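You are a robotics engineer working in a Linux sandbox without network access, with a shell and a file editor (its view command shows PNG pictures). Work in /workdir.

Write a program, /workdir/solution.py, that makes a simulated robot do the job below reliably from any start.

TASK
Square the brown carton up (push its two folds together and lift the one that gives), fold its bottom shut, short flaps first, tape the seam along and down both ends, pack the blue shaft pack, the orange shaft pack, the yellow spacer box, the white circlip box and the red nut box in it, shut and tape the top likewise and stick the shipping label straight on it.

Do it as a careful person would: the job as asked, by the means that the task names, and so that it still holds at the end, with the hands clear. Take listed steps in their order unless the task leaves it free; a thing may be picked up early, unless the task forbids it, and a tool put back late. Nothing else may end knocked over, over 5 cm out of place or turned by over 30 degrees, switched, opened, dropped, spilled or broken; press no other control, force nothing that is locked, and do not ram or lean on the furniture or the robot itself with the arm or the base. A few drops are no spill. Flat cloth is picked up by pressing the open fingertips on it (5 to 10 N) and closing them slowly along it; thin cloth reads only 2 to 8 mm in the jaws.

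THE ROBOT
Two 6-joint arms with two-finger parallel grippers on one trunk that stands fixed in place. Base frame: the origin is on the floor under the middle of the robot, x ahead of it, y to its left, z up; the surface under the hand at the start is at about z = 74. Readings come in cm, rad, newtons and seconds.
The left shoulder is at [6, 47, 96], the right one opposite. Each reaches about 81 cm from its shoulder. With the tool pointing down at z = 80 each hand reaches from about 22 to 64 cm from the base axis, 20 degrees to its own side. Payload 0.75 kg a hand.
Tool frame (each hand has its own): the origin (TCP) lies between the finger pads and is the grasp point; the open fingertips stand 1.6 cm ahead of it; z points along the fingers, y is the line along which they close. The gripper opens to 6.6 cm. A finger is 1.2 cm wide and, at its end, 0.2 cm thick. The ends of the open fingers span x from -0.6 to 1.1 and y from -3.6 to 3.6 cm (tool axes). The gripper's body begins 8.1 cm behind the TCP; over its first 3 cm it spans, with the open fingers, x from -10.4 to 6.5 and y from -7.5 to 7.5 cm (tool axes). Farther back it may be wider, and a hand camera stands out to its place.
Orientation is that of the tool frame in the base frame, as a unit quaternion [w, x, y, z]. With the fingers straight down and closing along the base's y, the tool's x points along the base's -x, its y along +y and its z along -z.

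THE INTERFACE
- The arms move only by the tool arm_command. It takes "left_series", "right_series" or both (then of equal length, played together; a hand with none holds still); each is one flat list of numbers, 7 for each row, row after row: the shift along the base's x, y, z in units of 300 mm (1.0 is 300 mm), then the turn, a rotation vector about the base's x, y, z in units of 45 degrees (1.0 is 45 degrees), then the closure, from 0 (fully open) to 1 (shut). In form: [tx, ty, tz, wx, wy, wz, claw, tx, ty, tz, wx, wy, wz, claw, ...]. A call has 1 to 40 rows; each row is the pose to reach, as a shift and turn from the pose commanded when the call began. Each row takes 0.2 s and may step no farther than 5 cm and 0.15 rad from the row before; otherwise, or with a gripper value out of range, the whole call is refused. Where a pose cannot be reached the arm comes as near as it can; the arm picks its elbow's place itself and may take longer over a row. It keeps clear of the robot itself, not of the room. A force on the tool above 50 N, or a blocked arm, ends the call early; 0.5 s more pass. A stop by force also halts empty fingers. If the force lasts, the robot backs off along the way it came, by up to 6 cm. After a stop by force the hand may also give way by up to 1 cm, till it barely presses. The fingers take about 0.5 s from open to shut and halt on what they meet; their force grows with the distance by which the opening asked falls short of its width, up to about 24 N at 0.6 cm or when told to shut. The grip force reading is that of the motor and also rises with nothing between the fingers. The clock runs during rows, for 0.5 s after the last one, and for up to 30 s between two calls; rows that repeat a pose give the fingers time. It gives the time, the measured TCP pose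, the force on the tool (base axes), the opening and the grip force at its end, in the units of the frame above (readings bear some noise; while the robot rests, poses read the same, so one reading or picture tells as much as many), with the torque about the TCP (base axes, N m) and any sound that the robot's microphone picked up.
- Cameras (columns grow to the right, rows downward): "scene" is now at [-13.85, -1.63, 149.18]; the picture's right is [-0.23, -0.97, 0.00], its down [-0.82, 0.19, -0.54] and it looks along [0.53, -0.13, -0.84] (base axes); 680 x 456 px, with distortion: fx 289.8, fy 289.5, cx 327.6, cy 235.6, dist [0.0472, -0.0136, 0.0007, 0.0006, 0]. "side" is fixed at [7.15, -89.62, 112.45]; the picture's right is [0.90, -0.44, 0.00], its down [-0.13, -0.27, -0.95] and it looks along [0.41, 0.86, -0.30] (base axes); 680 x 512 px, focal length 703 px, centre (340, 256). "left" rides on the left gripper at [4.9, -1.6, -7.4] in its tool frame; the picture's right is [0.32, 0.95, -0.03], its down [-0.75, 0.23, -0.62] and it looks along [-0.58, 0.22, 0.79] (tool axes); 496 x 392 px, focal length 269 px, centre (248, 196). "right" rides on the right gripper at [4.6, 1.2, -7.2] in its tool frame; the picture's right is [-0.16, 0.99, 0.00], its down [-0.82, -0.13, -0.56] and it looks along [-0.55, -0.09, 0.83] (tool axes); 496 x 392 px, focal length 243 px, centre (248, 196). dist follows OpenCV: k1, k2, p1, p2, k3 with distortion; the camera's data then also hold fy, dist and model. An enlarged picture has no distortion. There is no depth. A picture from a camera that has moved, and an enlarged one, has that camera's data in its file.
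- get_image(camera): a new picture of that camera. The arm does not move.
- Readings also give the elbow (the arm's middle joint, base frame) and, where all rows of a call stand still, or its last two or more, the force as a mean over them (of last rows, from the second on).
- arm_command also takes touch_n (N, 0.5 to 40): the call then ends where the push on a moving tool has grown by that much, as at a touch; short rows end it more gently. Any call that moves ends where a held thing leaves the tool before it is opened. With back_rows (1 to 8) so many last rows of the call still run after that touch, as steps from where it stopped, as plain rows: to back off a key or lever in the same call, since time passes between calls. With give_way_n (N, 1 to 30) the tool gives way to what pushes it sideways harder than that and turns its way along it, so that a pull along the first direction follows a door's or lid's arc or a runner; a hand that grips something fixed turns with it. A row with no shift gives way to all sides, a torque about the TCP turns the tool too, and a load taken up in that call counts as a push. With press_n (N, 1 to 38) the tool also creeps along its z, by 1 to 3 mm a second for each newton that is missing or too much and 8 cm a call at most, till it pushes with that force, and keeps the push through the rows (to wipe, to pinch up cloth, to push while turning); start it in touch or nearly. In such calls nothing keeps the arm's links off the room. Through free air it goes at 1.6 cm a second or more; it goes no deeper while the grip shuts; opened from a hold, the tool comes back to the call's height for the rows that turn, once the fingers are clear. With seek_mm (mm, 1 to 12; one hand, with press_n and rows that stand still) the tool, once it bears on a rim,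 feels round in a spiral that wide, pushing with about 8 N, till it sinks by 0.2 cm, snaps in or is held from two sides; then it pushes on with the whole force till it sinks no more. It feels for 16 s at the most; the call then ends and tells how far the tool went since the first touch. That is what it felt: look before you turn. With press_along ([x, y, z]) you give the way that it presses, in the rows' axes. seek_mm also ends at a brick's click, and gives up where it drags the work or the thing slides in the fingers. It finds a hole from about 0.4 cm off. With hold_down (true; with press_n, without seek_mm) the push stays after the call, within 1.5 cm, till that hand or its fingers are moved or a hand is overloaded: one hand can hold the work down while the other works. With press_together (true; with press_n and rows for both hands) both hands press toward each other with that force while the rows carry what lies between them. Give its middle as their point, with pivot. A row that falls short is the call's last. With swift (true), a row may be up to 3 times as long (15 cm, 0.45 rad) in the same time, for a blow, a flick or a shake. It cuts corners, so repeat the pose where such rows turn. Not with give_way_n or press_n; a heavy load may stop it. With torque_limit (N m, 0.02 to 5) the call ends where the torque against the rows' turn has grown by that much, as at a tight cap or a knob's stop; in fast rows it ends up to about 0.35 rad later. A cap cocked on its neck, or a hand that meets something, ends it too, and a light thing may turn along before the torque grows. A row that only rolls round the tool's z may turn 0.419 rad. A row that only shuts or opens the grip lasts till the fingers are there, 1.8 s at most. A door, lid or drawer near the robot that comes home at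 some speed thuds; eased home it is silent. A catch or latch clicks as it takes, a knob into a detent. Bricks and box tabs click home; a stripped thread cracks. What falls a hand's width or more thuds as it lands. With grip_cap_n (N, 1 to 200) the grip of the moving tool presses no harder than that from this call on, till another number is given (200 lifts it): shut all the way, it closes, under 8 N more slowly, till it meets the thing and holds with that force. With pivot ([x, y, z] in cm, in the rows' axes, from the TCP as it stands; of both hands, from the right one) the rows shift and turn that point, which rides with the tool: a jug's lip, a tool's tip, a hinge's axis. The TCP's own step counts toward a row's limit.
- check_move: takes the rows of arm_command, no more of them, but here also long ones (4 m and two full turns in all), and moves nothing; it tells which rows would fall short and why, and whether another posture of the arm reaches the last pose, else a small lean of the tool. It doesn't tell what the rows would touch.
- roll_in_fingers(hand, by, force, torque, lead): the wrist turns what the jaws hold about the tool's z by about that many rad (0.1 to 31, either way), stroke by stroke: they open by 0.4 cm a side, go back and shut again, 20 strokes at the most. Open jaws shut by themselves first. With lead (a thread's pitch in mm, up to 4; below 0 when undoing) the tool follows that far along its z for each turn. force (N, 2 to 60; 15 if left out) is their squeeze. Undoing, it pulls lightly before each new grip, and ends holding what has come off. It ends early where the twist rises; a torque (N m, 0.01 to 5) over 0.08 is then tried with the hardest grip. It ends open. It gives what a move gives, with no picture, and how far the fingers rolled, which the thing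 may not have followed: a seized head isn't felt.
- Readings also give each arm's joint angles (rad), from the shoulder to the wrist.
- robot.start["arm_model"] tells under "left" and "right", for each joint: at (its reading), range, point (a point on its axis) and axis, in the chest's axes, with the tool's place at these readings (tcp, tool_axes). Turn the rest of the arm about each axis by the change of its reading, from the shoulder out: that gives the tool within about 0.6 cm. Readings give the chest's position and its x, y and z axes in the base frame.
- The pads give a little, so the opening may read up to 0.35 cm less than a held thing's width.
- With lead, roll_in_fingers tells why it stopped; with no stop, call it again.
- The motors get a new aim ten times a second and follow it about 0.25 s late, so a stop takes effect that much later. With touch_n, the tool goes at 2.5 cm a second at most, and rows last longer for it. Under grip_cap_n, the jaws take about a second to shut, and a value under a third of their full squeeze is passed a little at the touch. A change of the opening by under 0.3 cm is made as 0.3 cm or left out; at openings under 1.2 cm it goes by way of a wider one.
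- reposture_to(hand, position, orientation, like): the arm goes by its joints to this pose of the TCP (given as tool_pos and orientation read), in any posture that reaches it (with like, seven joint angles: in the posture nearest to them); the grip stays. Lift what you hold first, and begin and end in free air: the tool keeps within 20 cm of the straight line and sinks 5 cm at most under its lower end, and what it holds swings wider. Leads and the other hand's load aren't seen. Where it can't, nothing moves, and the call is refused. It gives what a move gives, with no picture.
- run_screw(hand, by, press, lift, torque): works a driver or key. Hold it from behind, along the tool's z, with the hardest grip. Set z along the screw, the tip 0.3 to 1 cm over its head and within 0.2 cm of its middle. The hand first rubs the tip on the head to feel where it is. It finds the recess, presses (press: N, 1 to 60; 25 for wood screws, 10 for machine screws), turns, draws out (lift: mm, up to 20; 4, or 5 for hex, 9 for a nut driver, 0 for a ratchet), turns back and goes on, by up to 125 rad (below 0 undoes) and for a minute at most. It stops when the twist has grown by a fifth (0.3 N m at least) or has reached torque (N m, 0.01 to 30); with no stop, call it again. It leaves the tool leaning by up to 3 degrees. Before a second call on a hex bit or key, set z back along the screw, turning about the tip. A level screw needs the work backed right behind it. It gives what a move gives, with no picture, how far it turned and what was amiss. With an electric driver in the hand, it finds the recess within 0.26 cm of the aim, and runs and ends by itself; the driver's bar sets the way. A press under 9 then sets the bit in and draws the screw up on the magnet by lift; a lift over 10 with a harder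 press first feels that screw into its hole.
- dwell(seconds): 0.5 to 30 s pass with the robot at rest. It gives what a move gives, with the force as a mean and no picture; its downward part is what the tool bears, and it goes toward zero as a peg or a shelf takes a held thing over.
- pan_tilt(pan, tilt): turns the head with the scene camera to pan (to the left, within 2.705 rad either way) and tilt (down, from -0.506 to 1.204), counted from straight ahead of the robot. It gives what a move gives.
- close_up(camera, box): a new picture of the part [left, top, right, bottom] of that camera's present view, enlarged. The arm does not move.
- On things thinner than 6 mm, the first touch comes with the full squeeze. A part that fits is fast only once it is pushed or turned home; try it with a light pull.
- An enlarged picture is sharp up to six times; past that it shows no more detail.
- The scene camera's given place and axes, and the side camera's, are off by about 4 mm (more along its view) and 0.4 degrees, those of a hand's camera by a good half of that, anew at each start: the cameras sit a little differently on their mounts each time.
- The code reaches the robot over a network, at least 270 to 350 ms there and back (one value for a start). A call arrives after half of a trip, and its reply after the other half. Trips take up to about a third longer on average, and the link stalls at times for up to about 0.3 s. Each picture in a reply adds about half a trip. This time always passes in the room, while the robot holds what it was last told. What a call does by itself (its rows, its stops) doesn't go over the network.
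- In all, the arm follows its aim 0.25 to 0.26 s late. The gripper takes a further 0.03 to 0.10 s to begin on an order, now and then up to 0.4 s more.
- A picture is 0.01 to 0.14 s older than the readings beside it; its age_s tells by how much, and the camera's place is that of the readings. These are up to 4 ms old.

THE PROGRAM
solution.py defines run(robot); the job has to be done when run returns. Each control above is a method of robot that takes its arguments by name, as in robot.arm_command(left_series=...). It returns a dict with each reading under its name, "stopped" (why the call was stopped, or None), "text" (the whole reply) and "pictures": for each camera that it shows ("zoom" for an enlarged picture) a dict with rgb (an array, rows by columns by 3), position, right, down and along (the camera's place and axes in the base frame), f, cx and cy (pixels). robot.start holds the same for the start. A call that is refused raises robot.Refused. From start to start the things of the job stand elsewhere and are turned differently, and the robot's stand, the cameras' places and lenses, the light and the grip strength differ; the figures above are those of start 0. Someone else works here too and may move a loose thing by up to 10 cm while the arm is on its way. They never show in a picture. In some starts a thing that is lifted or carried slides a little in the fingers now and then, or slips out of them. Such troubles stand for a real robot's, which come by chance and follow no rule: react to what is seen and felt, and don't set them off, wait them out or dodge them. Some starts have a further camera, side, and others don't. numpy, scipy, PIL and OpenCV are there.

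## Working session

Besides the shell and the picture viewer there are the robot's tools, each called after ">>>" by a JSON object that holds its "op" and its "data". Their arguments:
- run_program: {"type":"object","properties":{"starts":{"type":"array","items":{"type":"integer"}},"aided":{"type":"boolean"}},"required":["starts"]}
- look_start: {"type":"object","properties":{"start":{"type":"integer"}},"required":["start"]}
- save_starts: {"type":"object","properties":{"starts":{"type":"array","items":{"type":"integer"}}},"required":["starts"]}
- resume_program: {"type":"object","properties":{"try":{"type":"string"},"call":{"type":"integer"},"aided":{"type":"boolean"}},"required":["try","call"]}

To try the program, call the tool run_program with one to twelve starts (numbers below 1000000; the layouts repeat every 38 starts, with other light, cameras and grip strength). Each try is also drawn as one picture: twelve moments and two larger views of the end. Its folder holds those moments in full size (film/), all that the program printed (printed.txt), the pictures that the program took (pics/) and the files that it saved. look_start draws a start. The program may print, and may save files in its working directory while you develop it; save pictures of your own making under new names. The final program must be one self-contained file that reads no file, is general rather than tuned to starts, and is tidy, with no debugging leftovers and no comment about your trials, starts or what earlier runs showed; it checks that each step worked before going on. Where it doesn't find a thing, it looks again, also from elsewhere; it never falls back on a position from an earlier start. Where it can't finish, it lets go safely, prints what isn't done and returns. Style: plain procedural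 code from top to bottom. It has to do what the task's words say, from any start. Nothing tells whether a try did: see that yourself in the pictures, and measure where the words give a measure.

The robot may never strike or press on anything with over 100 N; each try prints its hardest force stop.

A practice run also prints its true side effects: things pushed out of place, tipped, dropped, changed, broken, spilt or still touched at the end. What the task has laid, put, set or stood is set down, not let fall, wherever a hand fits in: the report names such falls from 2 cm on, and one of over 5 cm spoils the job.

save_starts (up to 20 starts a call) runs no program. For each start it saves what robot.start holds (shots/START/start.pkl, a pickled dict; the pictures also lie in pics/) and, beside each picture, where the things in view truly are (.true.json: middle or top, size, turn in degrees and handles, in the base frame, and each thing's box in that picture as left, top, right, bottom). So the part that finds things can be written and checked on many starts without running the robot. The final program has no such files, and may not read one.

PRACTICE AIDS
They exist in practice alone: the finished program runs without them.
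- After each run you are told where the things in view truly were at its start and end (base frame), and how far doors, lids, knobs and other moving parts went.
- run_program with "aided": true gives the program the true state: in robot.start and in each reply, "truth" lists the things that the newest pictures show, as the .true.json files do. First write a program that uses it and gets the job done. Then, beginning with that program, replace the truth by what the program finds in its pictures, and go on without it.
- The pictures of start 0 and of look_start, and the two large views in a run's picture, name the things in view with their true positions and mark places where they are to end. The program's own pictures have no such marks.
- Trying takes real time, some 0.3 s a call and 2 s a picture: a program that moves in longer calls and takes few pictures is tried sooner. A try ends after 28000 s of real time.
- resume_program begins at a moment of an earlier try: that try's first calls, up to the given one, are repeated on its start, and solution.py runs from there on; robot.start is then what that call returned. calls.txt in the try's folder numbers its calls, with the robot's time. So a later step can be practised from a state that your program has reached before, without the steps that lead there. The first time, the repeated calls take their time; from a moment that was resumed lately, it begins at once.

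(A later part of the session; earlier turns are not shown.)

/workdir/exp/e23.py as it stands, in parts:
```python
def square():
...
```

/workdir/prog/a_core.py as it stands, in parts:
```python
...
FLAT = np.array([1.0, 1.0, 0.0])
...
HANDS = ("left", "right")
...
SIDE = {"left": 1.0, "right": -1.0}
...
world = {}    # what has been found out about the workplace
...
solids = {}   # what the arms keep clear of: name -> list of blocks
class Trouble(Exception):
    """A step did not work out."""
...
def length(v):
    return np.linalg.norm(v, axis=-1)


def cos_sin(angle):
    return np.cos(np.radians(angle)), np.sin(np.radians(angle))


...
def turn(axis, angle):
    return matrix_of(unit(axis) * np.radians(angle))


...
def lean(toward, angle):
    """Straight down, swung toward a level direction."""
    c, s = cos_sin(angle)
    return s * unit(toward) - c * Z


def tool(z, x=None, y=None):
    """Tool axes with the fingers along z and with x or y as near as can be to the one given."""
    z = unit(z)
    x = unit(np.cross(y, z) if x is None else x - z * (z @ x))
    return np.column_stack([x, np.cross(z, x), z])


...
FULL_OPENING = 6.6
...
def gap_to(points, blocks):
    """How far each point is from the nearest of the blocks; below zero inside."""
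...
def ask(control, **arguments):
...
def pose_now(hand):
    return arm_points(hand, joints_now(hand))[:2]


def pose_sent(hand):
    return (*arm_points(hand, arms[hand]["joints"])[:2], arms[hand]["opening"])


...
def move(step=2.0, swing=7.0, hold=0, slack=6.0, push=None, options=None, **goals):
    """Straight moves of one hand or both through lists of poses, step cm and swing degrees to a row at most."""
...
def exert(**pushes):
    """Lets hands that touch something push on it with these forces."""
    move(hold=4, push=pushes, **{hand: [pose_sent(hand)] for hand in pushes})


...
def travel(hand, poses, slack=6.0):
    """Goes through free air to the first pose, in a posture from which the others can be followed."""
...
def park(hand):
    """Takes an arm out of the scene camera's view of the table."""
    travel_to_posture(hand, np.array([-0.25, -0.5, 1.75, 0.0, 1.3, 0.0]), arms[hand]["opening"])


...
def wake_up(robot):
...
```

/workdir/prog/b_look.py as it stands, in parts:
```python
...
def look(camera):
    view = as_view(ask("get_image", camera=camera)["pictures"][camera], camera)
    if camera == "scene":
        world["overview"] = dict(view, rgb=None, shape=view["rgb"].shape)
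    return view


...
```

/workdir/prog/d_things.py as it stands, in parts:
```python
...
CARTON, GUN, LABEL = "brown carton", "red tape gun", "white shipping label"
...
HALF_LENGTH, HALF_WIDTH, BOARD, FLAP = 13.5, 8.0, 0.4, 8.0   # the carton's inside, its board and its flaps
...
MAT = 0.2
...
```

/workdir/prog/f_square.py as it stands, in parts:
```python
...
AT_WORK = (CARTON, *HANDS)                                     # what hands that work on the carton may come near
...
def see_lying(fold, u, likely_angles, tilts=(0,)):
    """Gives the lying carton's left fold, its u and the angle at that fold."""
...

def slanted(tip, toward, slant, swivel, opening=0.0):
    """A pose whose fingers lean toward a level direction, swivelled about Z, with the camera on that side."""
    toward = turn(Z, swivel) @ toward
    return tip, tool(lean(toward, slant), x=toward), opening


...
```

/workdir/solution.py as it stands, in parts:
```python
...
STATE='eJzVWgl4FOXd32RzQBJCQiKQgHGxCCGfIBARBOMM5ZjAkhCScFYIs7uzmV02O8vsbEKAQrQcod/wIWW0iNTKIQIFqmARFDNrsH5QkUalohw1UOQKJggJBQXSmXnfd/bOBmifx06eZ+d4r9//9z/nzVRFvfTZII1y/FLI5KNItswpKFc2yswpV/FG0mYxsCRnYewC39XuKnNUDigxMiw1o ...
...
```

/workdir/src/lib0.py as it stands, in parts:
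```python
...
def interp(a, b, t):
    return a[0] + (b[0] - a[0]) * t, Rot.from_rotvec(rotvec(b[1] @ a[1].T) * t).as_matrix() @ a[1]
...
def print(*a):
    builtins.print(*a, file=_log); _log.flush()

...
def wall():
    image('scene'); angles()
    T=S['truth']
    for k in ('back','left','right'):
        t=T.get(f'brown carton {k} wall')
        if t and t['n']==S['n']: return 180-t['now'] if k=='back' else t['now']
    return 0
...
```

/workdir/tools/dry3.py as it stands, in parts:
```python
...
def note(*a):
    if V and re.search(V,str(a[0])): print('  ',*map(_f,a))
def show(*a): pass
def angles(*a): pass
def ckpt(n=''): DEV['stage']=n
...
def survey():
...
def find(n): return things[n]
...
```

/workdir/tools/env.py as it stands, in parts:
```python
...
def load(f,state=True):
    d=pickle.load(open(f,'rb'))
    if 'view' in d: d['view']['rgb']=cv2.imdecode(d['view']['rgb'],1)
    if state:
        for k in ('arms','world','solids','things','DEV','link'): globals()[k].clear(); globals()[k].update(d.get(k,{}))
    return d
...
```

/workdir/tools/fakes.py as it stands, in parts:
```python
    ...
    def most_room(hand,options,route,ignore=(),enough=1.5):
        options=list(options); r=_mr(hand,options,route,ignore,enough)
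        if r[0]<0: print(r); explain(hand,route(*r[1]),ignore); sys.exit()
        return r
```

```bash
cd /workdir; ls exp runs 2>/dev/null | tr '\n' ' ' | head -c 1500; cat tools/build.py tools/l.sh
```

```text
exp: e1.py e10.py e11.py e12.py e13.py e14.py e15.py e16.py e17.py e18.py e19.py e2.py e20.py e21.py e22.py e23.py e24.py e25.py e26.py e27.py e28.py e29.py e3.py e30.py e31.py e32.py e33.py e34.py e35.py e36.py e37.py e38.py e39.py e4.py e40.py e41.py e42.py e43.py e44.py e45.py e46.py e47.py e48.py e49.py e5.py e50.py e6.py e7.py e8.py e9.py f1.py f2.py f3.py f4.py f5.py f6.py  runs: 003_start0 004_start0 005_start0 006_start0 007_start0 008_start0 009_start20 010_start20 010_start3 011_start20 012_start20 013_start20 014_start20 015_start20 016_start20 017_start20 018_start20 019_start20 020_start20 021_start20 022_start20 023_start20 023_start3 024_start20 025_start20 026_start20 027_start21 027_start3 028_start21 028_start3 029_start20 030_start20 031_start20 032_start20 033_start20 034_start20 035_start20 036_start20 037_start20 038_start20 039_start20 040_start20 041_start20 042_start20 043_start20 044_start20 045_start20 046_start20 047_start20 048_start20 049_start20 050_start20 051_start20 052_start20 053_start20 054_start20 055_start20 056_start20 057_start20 058_start20 059_start20 060_start20 061_start15 061_start20 061_start21 061_start27 061_start3 061_start4 062_start20 062_start21 062_start27 063_start21 064_start21 065_start15 065_start2 065_start20 065_start23 066_start15 067_start15 # build.py final | build.py [exp.py|-] [run call]
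import sys,base64,glob,zlib,re
src='\n\n'.join(open(f).read() for f in sorted(glob.glob('/workdir/prog/[a-z]_*.py')))
a=sys.argv[1:]
if a[:1]==['final']:
    open('/workdir/solution.py','w').write(''.join(l for l in src.splitlines(True) if not l.rstrip().endswith('# dev'))); sys.exit()
st=''
if len(a)>2: st=base64.b64encode(zlib.compress(open(sorted(glob.glob(f'/workdir/runs/{a[1]}*/state_{a[2]}.pkl'),key=len)[0],'rb').read())).decode()
job=open(a[0]).read() if a and a[0]!='-' else 'job=run\n'
open('/workdir/solution.py','w').write(src+open('/workdir/prog/dev.py').read()+f'\nSTATE={st!r}\n'+job+'\ndef run(robot): dev_main(robot, job)\n')
#!/bin/bash
# l.sh [n dirs] [grep -v pattern]: logs of the last run(s)
cd /workdir; for R in $(ls -dt runs/* | head -${1:-1} | sort); do echo "== $R"; grep -Ev "${2:-^$}" $R/log.txt | cut -c1-${W:-260}; tail -3 $R/printed.txt; done
```

```bash
cd /workdir && cat src/steps.py | sed -n 1,200p; for f in e38 e39 e44 e49 e50; do echo "### $f"; cat exp/$f.py; done
```

```text
SG={'left':1,'right':-1}
def see():
    image('scene'); angles(); return frame()
def turn_one(M1,yaw):
    M,u,w=see()
    def hold(M,u,up,claw):
        w=np.cross(Z,u); return tip_at(M+13.7*u+(9+up)*Z,tool(lean(w,15),x=-w),claw)
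    enter('right',[hold(M,u,7,0.2),hold(M,u,0,0.2),hold(M1,rot(Z,yaw)@-Y,0,1)])
    go(right=hold(M,u,0,0.2),step=2); go(right=(None,None,1),hold=3)
    y0=np.degrees(np.arctan2(u[0],-u[1])); M1=np.array([M1[0],M1[1],M[2]])
    go(right=[hold(M+(M1-M)*t,rot(Z,y0+(yaw-y0)*t)@-Y,0.3,1) for t in np.linspace(0,1,7)],step=1.5,turn=0.08); see()
    go(right=(None,None,0.4),hold=2); go(right=(want('right')+7*Z,))
def shut():
    M,u,w=see()
    def push(h,ang,r,out=0,up=0):
        i=SG[h]*u; R=tool(lean(i,50),x=-Z); c,s=cs(ang)
        return tip_at(M-i*13.7+4.7*Z+r*(c*Z+s*i)+0.6*(s*Z-c*i)-out*i+up*Z,R,0.2)
    def fork(h,ro,wd,up,back=0):
        i=SG[h]*u; o=SG[h]*w; cd,sd=cs(28); z=cd*i-sd*Z; t=sd*i+cd*Z; c,s=cs(ro); n=c*o+s*t
        R=tool(z,x=s*o-c*t)
        return tip_at(M-(13.7+back)*i+3.2*o+(4.9+1.9+up)*Z+4.5*z+n*wd/2,R,claw_for(wd))
    def both(f,l,**kw): go(**{h:[f(h,*x) for x in l] for h in HANDS},**kw)
    for h in HANDS: enter(h,[push(h,0,11,2),push(h,0,5.5,2),push(h,110,5)]+[fork(h,*x) for x in [(15,6.6,4,6),(15,6.6,-1),(75,6.6,-1),(75,2.5,-1),(75,5,0,8)]])
    both(push,[(0,5.5,2)]); both(push,[(a,5.5) for a in range(0,106,15)]+[(113,5.5)],step=1.2); see()
    both(push,[(80,5.5),(45,5.5),(45,5.5,7)]); M,u,w=see()
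    both(fork,[(15,6.6,4,7),(15,6.6,4)]); both(fork,[(15,6.6,-1)],step=1); see()
    both(fork,[(a,6.6,-1) for a in (30,45,60,75)],step=1)
    both(fork,[(75,4,-0.8),(75,2.5,-0.8)],step=0.3,hold=1); show(); see()
    go(left=[fork('left',75,6.6,-0.8)],hold=1); go(left=[fork('left',75,6.6,0.9),fork('left',75,6.6,0.9,8)],step=1.5)
    M2,u2,w2=see()
    def near(tw,tz,wd,uu=-7):
        R=tool(lean(u2,45),y=w2)
        return tip_at(M2+uu*u2-tw*w2+(5.1+tz)*Z-wd/2*R[:,1]-0.6*R[:,0],R,claw_for(wd))
    go(left=(want('left')+12*Z,)); enter('left',[near(-6,10,6.6),near(-3.4,-1,6.6)]); go(left=near(-6,5,6.6))
    go(left=[near(-4.5,3.6,6.6),near(-3.3,2.2,6.6)],step=1); see()
    go(right=[fork('right',75,4.5,-0.8)],hold=1); go(right=[fork('right',75,4.5,0.2),fork('right',75,4.5,0.8,4),fork('right',75,4.5,1.1,7)],step=1)
    go(left=[near(-2.6,0.5,5.2),near(-2,-1.5,4)],step=0.6,hold=2); show('',['left']); see()
    go(right=(want('right')+10*Z-10*w,))
LAM=33
def take_gun():
    g=S['truth']['red tape gun']; C=np.array(g['centre']); a=rot(Z,g['yaw'])@X; b=np.cross(a,Z)
    R=tool(lean(a,LAM),x=-a); p=tip_at(C-3.4*a+1.8*b-2.1*Z,R)[0]
    swing('right',(p+12*Z,R,0.2),0); swing('right',(p,R),step=1.5,hold=1); go(right=(None,None,1.0),hold=3); show('',['right']); image('right')
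    p,R=pose('right'); F=np.column_stack([a,b,-Z]); S['gun']=(F.T@(p-(C+14.5*a+5.15*b)),F.T@R); S['gunhome']=(p,R)
    swing('right',(p+12*Z,R),0,step=1.5); go(right=(p+25*Z,R))
def gun_at(M,u,uu,z,ph):
    w=np.cross(Z,u); c,s=cs(ph); F=np.column_stack([s*u-c*Z,-c*u-s*Z,w])
    return (M+uu*u+z*Z+F@S['gun'][0],F@S['gun'][1])
def gun_rep(tag,M,u):
    w=np.cross(Z,u); image('scene'); g=S['truth']['red tape gun']; C=np.array(g['centre']); d=unit(np.array(g['handles'][0])-C)
    ax=unit(w-d*(w@d)); a=-rot(ax,10.4)@d; r=C+14.5*a+5.15*np.cross(ax,a); p,R=pose('right'); pc,Rc=S['want']['right']; B=np.array([u,w,Z])
    print(S['n'],tag,'roller',B@(r-M),'phi',np.degrees(np.arctan2(a@u,-a[2])).round(1),'side',np.degrees(a@w).round(1),'dp',B@(p-pc),'dR',(B@np.degrees(rotvec(R@Rc.T))).round(1),'w',width('right'),'carton',B@(frame()[0]-M))
def yaw_of(u): return np.degrees(np.arctan2(u[0],-u[1]))
def reach_ok(h,p,R,far=58.8):
    return np.linalg.norm(p-R[:,2]*WRIST-shoulder(h))<far and max([margin(q) for q in ik_all(h,p,R)]+[-1])>0.05
def shift(M1,yaw):
    M,u,w=see(); y0=yaw_of(u); M1=np.array([M1[0],M1[1],M[2]])
    def hold(h,M,yaw,up,claw):
        u=rot(Z,yaw)@-Y; w=np.cross(Z,u); return tip_at(M-SG[h]*13.7*u+(9.5+up)*Z-0.9*SG[h]*u,tool(lean(SG[h]*u,12+up),x=-w),claw)
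    def both(l,**kw): go(**{h:[hold(h,*x) for x in l] for h in HANDS},**kw)
    for h in HANDS: P=[hold(h,M,y0,7,0.1),hold(h,M,y0,0,0.1),hold(h,M1,yaw,0,1)]; swing(h,P[0],branch(h,P))
    both([(M,y0,0,0.1)],step=2); both([(M,y0,0,1)],hold=3)
    both([(M+(M1-M)*t,y0+(yaw-y0)*t,0.8,1) for t in np.linspace(0,1,7)]+[(M1,yaw,0,1)],step=1.5,turn=0.08); show(); see()
    both([(M1,yaw,0,0.3)],hold=2); both([(M1,yaw,7,0.3)])
def splay(deg=42):
    M,u,w=see()
    def both(f,l,**kw): go(**{h:[f(h,*x) for x in l] for h in HANDS},**kw)
    def short(h,ang,up=0):
        o=-SG[h]*u; c,s=cs(ang); return tip_at(M+13.2*o+(4.7+up)*Z+6*(c*Z+s*o),tool(lean(-o,10),x=-w),1)
    both(short,[(-25,5),(-25,)]); both(short,[(a,) for a in (0,15,30,deg)],step=1,hold=1); see(); both(short,[(0,),(-15,5)]); M,u,w=see()
    def long(h,ang,up=0):
        o=SG[h]*w; c,s=cs(ang); return tip_at(M+7.6*o+(5.1+up)*Z+6*(c*Z+s*o),tool(lean(SG[h]*u+0.3*w,38),x=-SG[h]*u),1)
    for h in HANDS: P=[long(h,-20,6),long(h,deg)]; swing(h,P[0],branch(h,P))
    both(long,[(-20,)]); both(long,[(a,) for a in (0,15,30,deg)],step=1,hold=1); see(); image('side'); both(long,[(0,),(0,6)])
    go(**{h:(want(h)-SG[h]*u*22+6*Z,) for h in HANDS}); see()
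def pack(name,uu,ww,floor):
    M,u,w=see(); t=S['truth'][name]; C=np.array(t['centre']); a0=rot(Z,t['yaw'])@X; L,W,H=t['size']; opts=[]
    for h in HANDS:
        d=unit((C-shoulder(h))*[1,1,0])
        for a in (a0,-a0):
            b=np.cross(Z,a); b=b*np.sign(b@d)
            for ga in (0,10,20,30):
                for be in range(0,31,5):
                    R=rot(np.cross(-Z,b),be)@tool(lean(a,ga),x=-a)
                    g=tip_at(C+(H/2-1.6)*Z+0.7*cs(be)[1]*b,R)
                    if reach_ok(h,*g[:2]): opts.append((1.5*be+ga-5*a@d+np.linalg.norm(C-shoulder(h))/10,h,ga,be,a,b,g))
    _,h,ga,be,a,b,(p,R,_)=min(opts,key=lambda o:o[0]); print(name,h,ga,be); i=SG[h]*u
    gp=max(min(ga,15),0) if L>15 else (20 if uu*SG[h]>0 else -10 if uu*SG[h]<0 else 5)
    tl=np.degrees(np.arcsin(ww/9.7))
    while True:
        Rp=rot(np.cross(-Z,w),tl)@tool(lean(i,gp),x=-i); pp=tip_at(M+uu*u+ww*w+(floor+H-1.6+0.3)*Z,Rp)[0]
        if reach_ok(h,pp,Rp): break
        gp+=2
    for gu in range(max(gp,10),60,3):
        Ru=tool(lean(i,gu),x=-i); pu=tip_at(M+uu*0.5*u+(13.1+H+1)*Z,Ru)[0]
        if reach_ok(h,pu,Ru): break
    print('place lean',gp,gu)
    op=claw_for(min(W+2.4,6.6)); back=-unit((C-shoulder(h))*[1,1,0]); lo=p.copy(); p=p-0.4*Z
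    while np.linalg.norm((lo-R[:,2]*WRIST-shoulder(h))[:2])>52: lo=lo+0.5*unit(back-X)
    hi=lo+(pu[2]-p[2])*Z; load={h:(6 if L>15 else 0)*Z}
    while not reach_ok(h,hi,R): hi=hi+back
    P=[(hi,R,op),(p-4*R[:,2],R),(p,R),(hi,R),(pu,Ru),(pp,Rp)]; swing(h,P[0],branch(h,P))
    go(**{h:P[1:3]},step=2,hold=1); image(h); go(**{h:(None,None,1)},hold=5,opts=dict(grip_cap_n=20 if L>15 else 12)); show('grip',[h]); image(h); thing(name)
    go(**{h:(lo,)},step=1.5); go(**{h:[(lo+4*Z,),(hi,)]},step=2,opts=dict(push=load)); image(h); show('up',[h]); thing(name); go(**{h:(pu,Ru)},step=2); image('side'); image(h); thing(name)
    go(**{h:[(pp+5*Z-ww*w*0.3,Rp),(pp,Rp)]},step=1.2,hold=1,opts=dict(push={h:load[h]*0.5})); show('down',[h]); image(h); thing(name); image('side'); see()
    go(**{h:(None,None,claw_for(W+1))},hold=2,opts=dict(push={h:0*Z})); go(**{h:[(pp+5*Z-ww*w*0.3,Rp),(pu,Ru),(pu-20*i,Ru)]},step=2); image('scene'); thing(name); ckpt(name)
### e38
def press(h,F):
    for k in range(6):
        if force(h)[2]>F: break
        go(**{h:(want(h)-min(2,(F+3-force(h)[2])/6)*Z,)},step=0.7)
    show('press',[h])
def run(robot):
    begin(robot); M,u=S['M'],S['u']; w=np.cross(Z,u); G["dryframe"]=(M,u,w)
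    def gun(*a): return gun_at(M-0.5*w,u,*a)
    press('left',28); M,u,w=see()
    go(right=gun(15,1,-25),step=1)
    for uu in np.arange(14,11.9,-0.5):
        if 'rip' in go(right=gun(uu,1,-25),step=0.5)['text'].split('heard')[-1][:20]: break
    uu-=0.6; go(right=gun(uu,1,-25),step=0.5); gun_rep('in',M,u)
    go(right=gun(uu,5.6,-25),step=0.6); gun_rep('up',M,u)
    go(right=[gun(uu,6.6,-20),gun(12,6.8,-15),gun(11,5.6,-14),gun(10,5.0,-14)],step=0.5); gun_rep('corner',M,u)
    go(right=gun(-1,5.0,-14),step=1); gun_rep('top',M,u)
    R=tool(lean(u-w,45),y=u+w)
    go(left=[(want('left')+10*Z,),tip_at(M-12*u+16*w+12*Z,R,1)],step=2); ckpt()
    go(right=gun(-5,5.0,-14),step=1)
    go(right=gun(-5,9.3,-14),step=1); swing('right',gun(-5,9.3,0),1,pivot=-S['gun'][1].T@S['gun'][0]); gun_rep('swapped',M,u); print(joints('right'))
    go(right=[gun(-5,5,0),gun(-12,5,0)],step=1); gun_rep('top',M,u); image('side'); ckpt()
    go(left=[tip_at(M-4*u+12*w+8*Z,R,1),tip_at(M-4*u+5.5*w+7*Z,R,1),tip_at(M-4*u+5.5*w+4*Z,R,1)],step=1.5); press('left',28); gun_rep('held',M,u); image('side'); ckpt()
    for a in [(-12,5.3,45),(-13.8,5.3,55),(-13.2,4,65),(-12.6,3.5,68),(-12.6,1,68)]:
        go(right=gun(*a),step=0.6,turn=0.06); gun_rep('last',M,u)
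    zoom('side',M-14*u+5*Z,15)
    go(right=gun(-19,1,68),step=1); gun_rep('off',M,u); zoom('side',M-10*u+5*Z,15); ckpt()
### e39
def run(robot):
    begin(robot); M,u=S['M'],S['u']; w=np.cross(Z,u); G["dryframe"]=(M,u,w)
    M,u,w=see(); dw=-0.5
    def gun(*a): return gun_at(M+dw*w,u,*a)
    go(right=gun(-5,5.0,-14),step=1)
    go(right=gun(-5,9.3,-14),step=1); dw=0.3; swing('right',gun(-5.5,9.3,0),1,pivot=-S['gun'][1].T@S['gun'][0])
    go(right=[gun(-5.5,5,0),gun(-8,5,0)],step=1); gun_rep('top',M,u)
    R=tool(lean(u-w,50),y=u+w)
    go(left=[tip_at(M-3*u+12*w+8*Z,R,1),tip_at(M-3*u+5.5*w+7*Z,R,1),tip_at(M-3*u+5.5*w+5.6*Z,R,1)],step=1.5); lean_on(left=-25*Z); show(); gun_rep('held',M,u); ckpt()
    M,u,w=frame(); dw=0.9
    for a in [(-12,5.2,30),(-14,5.3,50),(-15.3,5.8,62),(-15,4.6,66),(-13.3,4.4,68),(-13.3,1,68)]:
        go(right=gun(*a),step=0.6,turn=0.08); gun_rep('last',M,u)
    image('side')
    go(right=gun(-20,1,68),step=1); gun_rep('off',M,u); lean_on(left=0*Z); go(left=[(want('left')+10*Z+5*w,),([35,25,112],DOWN)])
    go(right=gun(-20,12,60)); zoom('scene',M,20); ckpt()
    p,R=S['gunhome']; go(right=gun(-8,14,10)); swing('right',(p+33*Z,R),0); swing('right',(p+12*Z,R),0); swing('right',(p+0.8*Z,R),1,step=1.5)
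    go(right=(None,None,0.2),hold=2); swing('right',(p+14*Z,R),0); go(right=(p+30*Z,)); see(); thing('red tape gun'); ckpt()
### e44
def run(robot):
    begin(robot); M,u=S['M'],S['u']; w=np.cross(Z,u); G["dryframe"]=(M,u,w)
    M,u,w=see(); z0=M[2]-13.1; y0=np.degrees(np.arctan2(u[0],-u[1]))
    def hold(h,A,yaw,dip,roll,out=0):
        u=rot(Z,yaw)@-Y; i=SG[h]*u; R=rot(u,roll+(20 if h=='left' else 0))@tool(lean(i,90-dip),x=Z)
        return tip_at(A-i*(13.9+out+0.6*abs(cs(dip)[1])),R,0)
    def both(l,**kw): go(**{h:[hold(h,*x) for x in l] for h in HANDS},**kw)
    def carry(l):
        u=rot(Z,l[-1][1])@-Y; both(l,step=1.5,turn=0.1,opts=dict(push={h:SG[h]*u*18 for h in HANDS})); image('scene'); a=l[-1]; c=S['truth']['brown carton']; Q=rot(u,a[3]); w1=Q@np.cross(Z,u)
        slip=np.array([u,w1,Q@Z])@(np.array(c['centre'])+8.2*w1-1.5*Q@Z-a[0])
        print(a[2:],c['n']==S['n'],'slip',slip,'defl',[float(((pose(h)[0]-want(h))@u).round(2)) for h in HANDS],'F',[float((force(h)@u).round(1)) for h in HANDS])
    A=M+2.5*Z; B=np.array([39,-15,A[2]])
    for h in HANDS: P=[hold(h,*x) for x in [(A+14*Z,y0,-40,180,3),(A,y0,-15,180),(B,30,-15,180),(B+12*Z,30,-30,180,3)]]; swing(h,P[0],branch(h,P))
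    both([(A,y0,-15,180,2),(A,y0,-15,180)]); lean_on(**{h:SG[h]*u*18 for h in HANDS}); carry([(A+Z,y0,-15,180),(B+Z,30,-15,180),(B,30,-15,180)]); lean_on(left=0*Z,right=0*Z); both([(B,30,-15,180,3),(B+12*Z,30,-30,180,3)])
    G["dryframe"]=(B-2.5*Z,rot(Z,30)@-Y,rot(Z,30)@X)
    M,u,w=see(); y0=np.degrees(np.arctan2(u[0],-u[1])); ckpt()
    A=M-1.5*Z; C=np.array([41,-15,z0+5.3+1.5]); L=[]
    for r in range(0,181,10):
        c,s=cs(r); p=A+(C-A)*r/180; p[2]=z0+min(2.5+(11.6 if c>0 else 6.8)*abs(c)+20*s,21)
        L.append((p+3*s*Y,y0+(25-y0)*r/180-10*s,17*c,r))
    for h in HANDS: P=[hold(h,*x) for x in [(A+14*Z,y0,25,0,3),(A,y0,17,0)]+L]; swing(h,P[0],branch(h,P))
    both([(A,y0,17,0,2),(A,y0,17,0)],step=1.5); lean_on(**{h:SG[h]*u*18 for h in HANDS}); image('side'); ckpt()
    for k in range(0,19,4): carry(L[k:k+4]); image('side')
    carry([(C,25,-17,180)])
    lean_on(left=0*Z,right=0*Z); both([(C+Z,25,-25,180,2)],step=1); go(**{h:(want(h)+17*Z,) for h in HANDS}); M,u,w=see(); ckpt()
### e49
def lab(tag):
    for k,t in S['truth'].items():
        if 'label' in k and 'feeder' not in k and t['n']==S['n']: print(S['n'],tag,{a:b for a,b in t.items() if a not in('box','n')})
def run(robot):
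    begin(robot); M,u=S['M'],S['u']; w=np.cross(Z,u); G["dryframe"]=(M,u,w); h='left'
    t=S['truth']['shipping label']; C=np.array(t['centre']); a=rot(Z,t['yaw'])@Y; E=C-5.7*a; print(t, S['truth']['label feeder'])
    zoom('side',E,7)
    R=tool(lean(a,65),y=Z); p=tip_at(E+1.6*a,R)[0]
    P=[(p-4*a+14*Z,R,0.6),(p-4*a,R),(p,R),(p+12*Z,R)]; swing(h,P[0],branch(h,P))
    go(left=P[1:3],step=1.5,hold=1); show('',[h]); zoom('side',E,7); image(h); lab('at')
    go(left=(None,None,1),hold=4); show('',[h]); zoom('side',E,7); lab('pinch'); ckpt()
    for d in (-a+Z,-2*a+3*Z,-4*a+6*Z,-6*a+12*Z):
        go(left=(p+d,),step=0.7); show('',[h]); zoom('side',C+d/2,10); lab('lift')
    image(h); ckpt()
### e50
def lab(tag):
    M,u=S['M'],S['u']; w=np.cross(Z,u)
    for k,t in S['truth'].items():
        if 'label' in k and 'feeder' not in k and t['n']==S['n']: print(S['n'],tag,np.array([u,w,Z])@(t['centre']-M),t['yaw'],t['tilt'],t['foot_top_z']-M[2],'carton',S['truth']['brown carton']['centre'],S['truth']['brown carton']['yaw'])
def run(robot):
    begin(robot); M,u=S['M'],S['u']; w=np.cross(Z,u); G["dryframe"]=(M,u,w); h='left'; T=M+5.35*Z
    zoom('side',[78,-12,80],12)
    def L(uu,z,dip,claw=1): return tip_at(T+uu*u+3*w+z*Z,tool(lean(u,90-dip),y=Z),claw)
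    def Rr(uu,z,claw=0.4,ww=3): return tip_at(T+uu*u+ww*w+z*Z,tool(lean(-u,30),x=u),claw)
    def pic(t): zoom('side',T+3*w,11); lab(t)
    swing(h,L(-3,12,40)); pic('above')
    go(left=L(-3,7,45),step=1); pic('touch')
    go(left=L(-3.6,4,45),step=0.7); pic('4')
    go(left=L(-3.6,2,45),step=0.7); pic('2'); ckpt()
    P=[Rr(9,12),Rr(4.3,0)]; swing('right',P[0],branch('right',P)); go(right=[Rr(4.6,2),Rr(4.3,0.2)],step=1.5); lean_on(right=-8*Z); show(); pic('press')
    go(left=L(-3.6,2,45,0.75),hold=3); pic('open')
    go(left=L(-6.5,3.5,45,0.75),step=0.5); pic('back')
    go(left=L(-12,8,45,0.75),step=1); pic('away'); lean_on(right=0*Z); go(right=Rr(8,10)); pic('free'); zoom('scene',T,16); ckpt()
```

```bash
cd /workdir && cat tools/dry3.py tools/fakes.py; cut -c1-200 runs/067_start15/log.txt | tail -45
```

```text
# dry3.py exp.py starts... : ideal robot, vision replaced by expectation
import sys; A=sys.argv[1:]
exec(open('/workdir/tools/env.py').read())
sys.path.insert(0,'/workdir/tools'); from lay import truth
exec(open(A[0]).read())
V=os.environ.get('V')
def note(*a):
    if V and re.search(V,str(a[0])): print('  ',*map(_f,a))
def show(*a): pass
def angles(*a): pass
def ckpt(n=''): DEV['stage']=n
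class Rb:
    Refused=KeyError
    def rd(s): return dict(link['readings'],text='',stopped=None,clock=Rb.t,pictures=dict(Rb.start['pictures'],zoom=Rb.start['pictures']['scene']))
    def arm_command(s,**kw):
        for h in HANDS:
            if h+'_series' in kw:
                r=np.array(kw[h+'_series']).reshape(-1,7); r=np.vstack([np.zeros(7),r]); R=matrix_of(r[:,3:6]*np.pi/4)
                assert len(r)<=41 and length(np.diff(r[:,:3],axis=0)).max()*30<=5 and angle_between(R[1:],R[:-1]).max()<=0.15,'step'
        Rb.t+=0.2*len(r)+0.7
        return s.rd()
    def __getattr__(s,n): return lambda **kw:s.rd()
def dev_moved(h,row,stop,o): link['readings'][h+'_joint angles']=list(np.insert(row[6:12],2,0))
def survey():
    T=truth(Rb.s); world['table']=T['yellow spacer box']['foot_top_z'][0] if 'yellow spacer box' in T else 74; world['table felt']=True
    solids["back of the table"] = [([102, 0, 90], np.eye(3), [25, 100, 25])]; look('scene')
    for n in HALF_SIZES:
        t=T.get(n.replace('white ship','ship'))
        if not t: continue
        c=np.array(t['centre'])+(8*heading(t['yaw']) if n==CARTON else 0); yaw=t['yaw']+90*(n==LABEL)
        if n!=GUN and heading(yaw)@(X if n==LABEL else -Y)<0: yaw+=180
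        note_place(n,as_block(n,[*c[:2],yaw,t['size'][0]/7.44 if n in BOXES else 1,0]))
def find(n): return things[n]
def fit_carton(blocks,guesses,spread): solids[CARTON]=blocks(guesses[0]); return guesses[0]
if os.path.exists('/workdir/tools/fakes.py'): exec(open('/workdir/tools/fakes.py').read())
for s in (range(38) if A[1]=='all' else map(int,A[1:])):
    Rb.s=s; Rb.t=0; Rb.start=pickle.load(open(f'/workdir/shots/{s}/start.pkl','rb')); DEV['n']=0; t0=time.time()
    try: job(Rb()); print(s,'ok',round(Rb.t),DEV['n'],round(time.time()-t0,1))
    except Trouble as e: print(s,'TROUBLE',e,[f'{f.name}:{f.lineno}' for f in traceback.extract_tb(e.__traceback__)][1:])
def explain(hand,poses,ignore=AT_WORK):
    points,axes,op=waypoints({hand:poses+poses[-1:]},3.0,10.0)[hand]; o=postures_for(hand,points,axes); m=joint_margin(o)
    for k in range(len(o)): print(hand,points[k],o[k,0],o[k,1,3:],m[k],clearance(hand,o[k,:1],op.max(),ignore))
if os.environ.get('X'):
    _mr=most_room
    def most_room(hand,options,route,ignore=(),enough=1.5):
        options=list(options); r=_mr(hand,options,route,ignore,enough)
        if r[0]<0: print(r); explain(hand,route(*r[1]),ignore); sys.exit()
        return r
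150 push 30 -0.18 3.61
152 carton fit [ 46.27  10.24 -86.36   3.32   5.83] 0.99 0.90
152  carton (47.00 -3.10 76.80) -86.00 6  {backwall:178.0 leftwall:2.0 rightwall:2.0}
157 carton fit [ 46.25  10.07 -86.73   2.     0.22] 1.00 1.00
157  carton (46.90 -3.30 75.30) -86.00 0  {}
157 roomiest left 1.89 (20 0)
157 roomiest right 2.96 (22)
161 carton fit [ 46.23  10.09 -86.7    2.03   0.2 ] 1.00 0.99
161  carton (46.90 -3.30 75.30) -86.00 0  {backwall:178.0 leftwall:2.0 rightwall:2.0}
163 push 15 -0.18 -0.63
165 carton fit [ 46.41  10.3  -87.43   3.11   5.05] 1.00 0.91
165  carton (46.90 -3.10 76.60) -87.00 5  {backwall:178.0 leftwall:2.0 rightwall:2.0}
166 push 23 -0.18 3.34
168 carton fit [ 46.4   10.3  -87.3    3.25   5.19] 1.00 0.91
168  carton (46.90 -3.00 76.60) -87.00 5  {backwall:178.0 leftwall:2.0 rightwall:2.0}
169 push 30 -0.18 3.44
171 carton fit [ 46.39  10.3  -87.25   3.46   5.65] 0.98 0.90
171  carton (46.90 -3.00 76.70) -87.00 6  {backwall:178.0 leftwall:2.0 rightwall:2.0}
176 carton fit [ 46.39  10.19 -87.44   1.95   0.22] 1.00 1.00
176  carton (46.90 -3.20 75.30) -87.00 0  {}
176 roomiest left 1.79 (20 0)
176 roomiest right 3.34 (22)
180 carton fit [ 46.37  10.19 -87.41   1.96   0.21] 1.00 1.00
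180  carton (46.90 -3.20 75.30) -87.00 0  {backwall:178.0 leftwall:2.0 rightwall:2.0}
182 push 15 -0.21 -0.31
184 carton fit [ 46.66  10.27 -87.86  16.62  -0.07] 0.99 0.91
184  carton (47.00 -3.10 75.30) -88.00 0  {backwall:163.7 leftwall:16.3 rightwall:16.3}
189 carton fit [ 45.75  14.18 -87.82  29.65   0.21] 0.90 0.84
189  carton (46.20 0.80 75.30) -87.00 0  {backwall:150.7 leftwall:29.3 rightwall:29.3}
192 carton fit [ 45.74  14.18 -87.67  29.27   0.1 ] 0.95 0.95
192  carton (46.20 0.80 75.30) -87.00 0  {}
192 roomiest left -0.53 (16 0)
192 roomiest right 9.57 (22)
196 carton fit [ 45.73  14.19 -87.66  29.25   0.09] 1.00 0.97
196  carton (46.20 0.80 75.30) -87.00 0  {backwall:150.7 leftwall:29.3 rightwall:29.3}
198 push 15 -0.42 6.50
200 carton fit [ 45.88  13.39 -87.71  52.58  -0.16] 0.99 0.91
200  carton (46.10 0.10 75.50) -87.00 1  {backwall:127.5 leftwall:52.5 rightwall:52.5}
205 carton fit [ 45.89  15.26 -88.07  62.36   5.37] 0.98 0.86
205  carton (46.30 2.00 76.50) -88.00 6  {backwall:118.4 leftwall:61.6 rightwall:61.6}
208 carton fit [ 45.78  17.99 -87.93  29.11   0.16] 0.95 0.95
208  carton (46.10 4.60 75.30) -88.00 0  {}
208 roomiest left -1.63 (16 0)
208 CRASH Trouble the left hand has no room (job:1374 square_up:1137 raise_fold:1086 roomiest:419)
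208 CKPT end t 425.80 cpu 8.65
```

```bash
cd /workdir && cp prog/f_square.py /tmp/f_square_B.py && python3 - <<'EOF'
s=open('prog/f_square.py').read()
i=s.index('def slanted(')
s=s[:i]+'''def behind_left_fold(fold, u, up, slant, swivel):
    """The pose in which the left fingertips stand on the mat as a stop for the left fold."""
    toward = turn(Z, swivel) @ u
    return fold - 0.7 * u + (up - 0.5) * Z, tool(lean(toward, slant), x=toward), 0


def right_fold(fold, u, angle):
    c, s = cos_sin(angle)
    return fold + 2 * (HALF_LENGTH + HALF_WIDTH * c) * u + 2 * HALF_WIDTH * s * Z


def against_right_fold(fold, u, angle, up, slant):
    """The pose in which both right fingertips push on the right fold."""
    rise = cos_sin(angle)[1]
    return right_fold(fold, u, angle) + (0.1 + 0.5 * rise) * u + (up - 0.5 * rise) * Z, tool(lean(-u, slant), x=u), 3.3


def astride_right_fold(fold, u, angle, up=0.0, swivel=50.0):
    """The pose with one right fingertip on the upper wall and the other behind the right wall."""
    fingers = turn(Z, -swivel) @ turn(u, -18) @ tool(lean(-u, 33), x=u)
    behind = right_fold(fold, u, angle) + np.interp(angle, [78, 90, 135], [0.4, 0.7, 2.4]) * u + (up - 1.5) * Z
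    return behind + FULL_OPENING / 2 * fingers[:, 1], fingers, FULL_OPENING


def left_stop_choice(fold, u):
    options = sorted(itertools.product((20, 16, 25, 30, 36), (0, 20, -20, 40)), key=lambda pair: abs(pair[0] - 20) + abs(pair[1]) / 2)
    return most_room("left", options, lambda *turned: [behind_left_fold(fold + way * u, u, up, *turned) for way, up in ((-3, 6), (-1, 0), (1, 0))],
                     (*AT_WORK, "table"))


def right_slant_choice(fold, u, angle):
    return most_room("right", [(33,), (29,), (38,), (25,)], lambda slant: [against_right_fold(fold + 1.5 * u, u, angle, up, slant) for up in (6, 0)]
                     + [astride_right_fold(fold, u, *row) for row in ((65, 0.6, 0), (86,), (135,), (90, 5))], (*AT_WORK, "table"))


def raise_fold(fold, u, angle, height, force):
    """Pushes the folds together and lifts the right one upright. Gives the left fold's new place, or None if it did not give.

    The carton opens only if the right fingertips push close to the crease; height is how far above it they aim.
    """
    others = [block for name in solids if name != CARTON for block in solids[name]]
    overhang = np.array([fold + out * (Z - u) + side * np.cross(Z, u) for out in range(12) for side in range(-13, 14, 2)])
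    moved = fold + next((way for way in (0, 2, 4) if gap_to(overhang + way * u, others).min() > 1.5), 6) * u
    (left_room, turned), (right_room, (slant,)) = left_stop_choice(fold, u), right_slant_choice(fold, u, angle)
    note("roomiest", left_room, turned, right_room, slant, moved - fold)  # dev
    if min(left_room, right_room) < -1:
        raise Trouble("the hands have no room at the carton's folds")

    def left(way, up):
        return behind_left_fold(fold + way * u, u, up, *turned)

    def right(way, up, more=0.0):
        return against_right_fold(fold + way * u, u, angle + more, height + up, slant)

    travel("left", [left(-1, 6), left(0, 0)])
    travel("right", [right(1.5, 6), right(0, 0), astride_right_fold(fold, u, 90)])
    move(left=[left(-1, 2)], right=[right(1.5, 2)])
    if length(see_lying(fold, u, [angle])[0] - fold) > 0.6:
        return None
    move(step=0.6, left=[left(way, 0) for way in (-0.5, 0, 0)], right=[right(way, 0) for way in (1.4, 0.9, -0.1)])
    note("touch", height, pose_now("left")[0][2] - fold[2], pose_now("right")[0][2] - fold[2] - 0.56)  # dev
    exert(left=force * u, right=-force * u)
    note("push", force, pose_now("left")[0][2] - fold[2], pose_now("right")[0][2] - fold[2] - 0.56, [(pose_now(hand)[0] - pose_sent(hand)[0]) @ u * SIDE[hand] for hand in HANDS])  # dev
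    if sum((pose_now(hand)[0] - pose_sent(hand)[0]) @ u * SIDE[hand] for hand in HANDS) < 1.8:
        move(step=0.5, right=[right(0, 0, 14)])
        if see_lying(fold, u, angle + np.array([14, 0, 7, 22]), (0, 5))[2] > angle + 7:
            move(step=1, push={"left": 4 * u, "right": -4 * u}, left=[left(0, 0)], right=[right(0, 0, 22)])
            move(step=1, push={"left": 2 * u, "right": -u}, left=[left(0, 0)],
                 right=[right(0, 0, more) for more in np.arange(28, 52 - angle, 6)]
                 + [astride_right_fold(fold, u, rising, 0.7, swivel) for rising, swivel in ((65, 0), (75, 25), (84, 50))])
            move(step=1, left=[behind_left_fold(place, u, 1.2, *turned) for place in (fold, moved)],
                 right=[astride_right_fold(place, u, 84, 0.7) for place in (fold, moved)])
            move(step=0.3, hold=1, push={"right": -6 * Z}, right=[astride_right_fold(moved, u, 88)])
            look("scene"); angles("forked"); show()  # dev
            move(push={"left": 0 * u}, left=[behind_left_fold(moved - way * u, u, up, *turned) for way, up in ((1.5, 2), (3, 6))],
                 right=[astride_right_fold(moved, u, 93)])
            return moved
    move(step=0.5, push=dict.fromkeys(HANDS, 0 * u), left=[left(0, 0)], right=[right(0, 0, 3)])
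    move(left=[left(-1, up) for up in (1, 6)], right=[right(1.5, up) for up in (1, 6)])
    return None


def fold_past_upright(fold, u, angle, seconds):
    """The right hand, astride the right fold, leans the carton to the left as far as it goes until the creases have set."""
    move(step=0.8, push={"right": -3 * Z}, right=[astride_right_fold(fold, u, leaning) for leaning in np.linspace(angle, 135, 10)])
    ask("dwell", seconds=seconds)
    see_lying(fold, u, (135,)); show("over", ["right"])  # dev
    move(step=0.8, push={"right": 0 * Z}, right=[astride_right_fold(fold, u, leaning) for leaning in np.linspace(130, 90, 9)])
    move(step=1, right=[astride_right_fold(fold, u, 84, up) for up in (1, 5)])


def square_up():
    """Opens the flat carton, and folds it on past upright until it stays square."""
    middle, axes, _ = find(CARTON)
    fold, u, angle = (middle - 21.5 * axes[:, 0]) * FLAT + (world["table"] + MAT + BOARD) * Z, axes[:, 0], 2.0
    for height, force in zip((-0.15, -0.3, 0.0, -0.45, 0.15) * 2, [15] * 5 + [22] * 5):
        if angle > 65:
            route = [astride_right_fold(fold + way * u, u, angle, up) for way, up in ((1, 5), (1, 0.7), (0, 0))]
            travel("right", route + [astride_right_fold(fold, u, 135)])
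            move(step=1, right=route[1:2])
            move(step=0.3, push={"right": -6 * Z}, right=route[2:])
            fold_past_upright(fold, u, angle, np.clip(3 * (89 - angle), 1, 30))
        else:
            opened = raise_fold(fold, u, angle, height, force if angle < 15 else 4)
            if opened is not None:
                fold, u, angle = see_lying(opened, u, (93, 60, 30))
                park("left")
                fold_past_upright(fold, u, 93, 12)
        for hand in HANDS:
            park(hand)
        fold, u, angle = see_lying(fold, u, (90, 60, 2, 30, 75, 105))
        if angle > 87:
            return
    raise Trouble("the carton does not stay square")
'''
open('prog/f_square.py','w').write(s)
EOF
cat tools/lay.py | head -20; python3 -c "
import json,glob
print(sorted({t['name'] for f in glob.glob('/workdir/shots/3/pics/*.true.json') for t in (lambda d: d if isinstance(d,list) else d['things'])(json.load(open(f)))}))"
cat > exp/f7.py <<'EOF'
def job(robot):
    if not STATE: wake_up(robot); survey(); ckpt('surveyed')
    square_up(); ckpt('square')
EOF
V='UNREACH|no way|roomiest' python3 tools/dry3.py exp/f7.py all 2>&1 | paste - - | cut -c1-190
```

```text
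import glob,json,numpy as np,cv2
def truth(s):
    T={}
    for f in glob.glob(f'/workdir/shots/{s}/pics/*.true.json'):
        for t in json.load(open(f))['things']: T[t['name']]=t
    if 'brown carton' not in T:
        for n,sg,d in (('front bottom',1,5.1),('front top',-1,5.1),('back bottom',1,5.1),('back top',-1,5.1)):
            t=T.get(f'brown carton {n} flap')
            if t:
                a=np.array(t['axis']); a=a*np.sign(-a[1]); w=np.array([-a[1],a[0],0]); c=np.array(t['pivot'])+sg*d*w-(16*a if 'back' in n else 0)
                T['brown carton']=dict(centre=list(c),yaw=np.degrees(np.arctan2(a[1],a[0]))); break
    return T
def rect(c,a,b,yaw):
    u=np.array([np.cos(np.radians(yaw)),np.sin(np.radians(yaw))]); w=np.array([-u[1],u[0]])
    return np.array([np.array(c[:2])+i*a/2*u+j*b/2*w for i,j in((1,1),(1,-1),(-1,-1),(-1,1))])
if __name__=='__main__':
    ims=[];k=2
    for s in range(38):
        T=truth(s); im=np.full((75*k,130*k,3),255,np.uint8)
        P=lambda p:np.int32(np.c_[(55-p[:,1])*k,(85-p[:,0])*k])
['blue shaft pack', 'brown carton', 'brown carton back bottom flap', 'brown carton back wall', 'brown carton front bottom flap', 'brown carton inside', 'brown carton left bottom flap', 'brown carton left top flap', 'brown carton left wall', 'brown carton right bottom flap', 'label feeder', 'orange shaft pack', 'red nut box', 'shipping label', 'white circlip box', 'yellow spacer box']
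   roomiest 1.35 (16 20) 7.27 33 [-0.14 -2.    0.  ]	0 ok 59 23 0.5
   roomiest 1.30 (16 20) 13.29 33 [0. 0. 0.]	1 ok 58 23 0.5
   roomiest 2.85 (20 0) 8.06 33 [ 0.42 -1.96  0.  ]	2 ok 58 23 0.5
   roomiest 0.97 (16 40) 15.55 33 [-0.1 -2.   0. ]	3 ok 59 23 0.5
   roomiest 0.36 (30 20) 10.50 33 [ 0. -6.  0.]	   UNREACHABLE left now [0.83 1.1  0.84 0.29 0.73 2.58] worst 7 9 [ 48.6 -10.6  76.3] [0.88 1.39 0.2  0.19 1.06 2.75] [ 0.88  1.39  0.2  -2.95
4 TROUBLE the left arm does not reach ['job:3', 'square_up:146', 'raise_fold:113', 'move:432']	   roomiest -0.67 (16 0) 12.95 33 [ 0.92 -3.89  0.  ]
5 ok 57 23 0.5	   roomiest 4.61 (20 0) 6.47 33 [-0.28 -3.99  0.  ]
6 ok 57 23 0.4	   roomiest 1.92 (20 0) 7.77 33 [0. 0. 0.]
7 ok 57 23 0.4	   roomiest 2.97 (20 0) 11.63 33 [0. 0. 0.]
8 ok 57 23 0.4	   roomiest 2.38 (20 0) 13.29 33 [0. 0. 0.]
9 ok 55 23 0.4	   roomiest 0.26 (30 40) -1.50 25 [-3.  -5.2  0. ]
10 TROUBLE the hands have no room at the carton's folds ['job:3', 'square_up:146', 'raise_fold:89']	   roomiest 1.78 (16 0) 5.54 33 [-0.69 -3.94  0.  ]
11 ok 57 23 0.4	   roomiest 1.57 (20 0) 6.63 33 [-0.45 -1.95  0.  ]
12 ok 57 23 0.5	   roomiest 1.88 (16 0) 14.18 33 [ 0.07 -4.    0.  ]
13 ok 57 23 0.4	   roomiest 3.12 (20 0) 15.87 33 [-0.42 -5.99  0.  ]
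14 ok 57 23 0.4	   roomiest 1.56 (20 0) 17.71 33 [0. 0. 0.]
15 ok 55 23 0.4	   roomiest 1.89 (20 0) 7.14 33 [-0.84 -5.94  0.  ]
16 ok 58 23 0.4	   roomiest 2.82 (20 0) 13.62 33 [0. 0. 0.]
17 ok 57 23 0.4	   roomiest 3.24 (20 20) 16.55 33 [-0.1 -2.   0. ]
18 ok 57 23 0.4	   roomiest -99.00 (20 0) 3.86 33 [-2.15 -5.6   0.  ]
19 TROUBLE the hands have no room at the carton's folds ['job:3', 'square_up:146', 'raise_fold:89']	   roomiest 2.70 (20 20) 14.78 33 [-0.14 -4.    0.  ]
20 ok 57 23 0.5	   roomiest 2.45 (16 0) 18.04 33 [0. 0. 0.]
21 ok 57 23 0.5	   roomiest 5.00 (20 0) 10.57 33 [ 0.21 -3.99  0.  ]
22 ok 58 23 0.5	   roomiest 1.74 (16 20) 6.94 33 [-0.21 -3.99  0.  ]
23 ok 58 23 0.5	   roomiest 2.46 (20 20) -3.03 25 [0. 0. 0.]
24 TROUBLE the hands have no room at the carton's folds ['job:3', 'square_up:146', 'raise_fold:89']	   roomiest 2.99 (20 0) 11.22 33 [ 1.69 -3.63  0.  ]
25 ok 60 23 0.4	   roomiest 2.45 (20 0) 10.07 33 [0. 0. 0.]
26 ok 56 23 0.5	   roomiest 1.54 (20 0) 10.18 33 [-0.03 -2.    0.  ]
27 ok 56 23 0.4	   roomiest 1.95 (16 0) 11.28 33 [ 0.03 -2.    0.  ]
28 ok 57 23 0.4	   roomiest 1.41 (16 20) 3.63 33 [0. 0. 0.]
29 ok 58 23 0.5	   roomiest 2.72 (20 0) 9.98 33 [0. 0. 0.]
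30 ok 56 23 0.4	   roomiest 1.68 (16 20) 5.99 33 [0. 0. 0.]
31 ok 57 23 0.4	   roomiest 1.92 (16 0) 9.97 33 [ 0.42 -3.98  0.  ]
32 ok 57 23 0.4	   roomiest 0.07 (16 -20) 9.36 33 [-0.35 -3.98  0.  ]
33 ok 56 23 0.5	   roomiest 1.58 (16 0) 9.47 33 [ 0.69 -3.94  0.  ]
34 ok 58 23 0.4	   roomiest 0.19 (16 20) 8.99 33 [-0.24 -1.99  0.  ]
35 ok 59 23 0.4	   roomiest -0.70 (20 20) 12.18 33 [-0.28 -3.99  0.  ]
   UNREACHABLE left now [0.84 1.09 0.84 0.19 0.91 2.59] worst 6 7 [46.21 -7.02 75.2 ] [0.89 1.29 0.4  0.15 1.14 2.7 ] [ 0.89  1.29  0.4  -2.99 -1.14 -0.45] first [0.84 1.09 0.84 0.19 0.91 2.
   roomiest 0.30 (30 40) 8.02 33 [-1.24 -3.8   0.  ]	   UNREACHABLE left now [0.8  1.17 0.75 0.28 0.75 2.59] worst 6 7 [49.55 -8.5  74.4 ] [0.85 1.3  0.44 0.21 0.91 2.72] [ 0.85  1.3   0.44 
37 TROUBLE the left arm does not reach ['job:3', 'square_up:146', 'raise_fold:113', 'move:432']	
```

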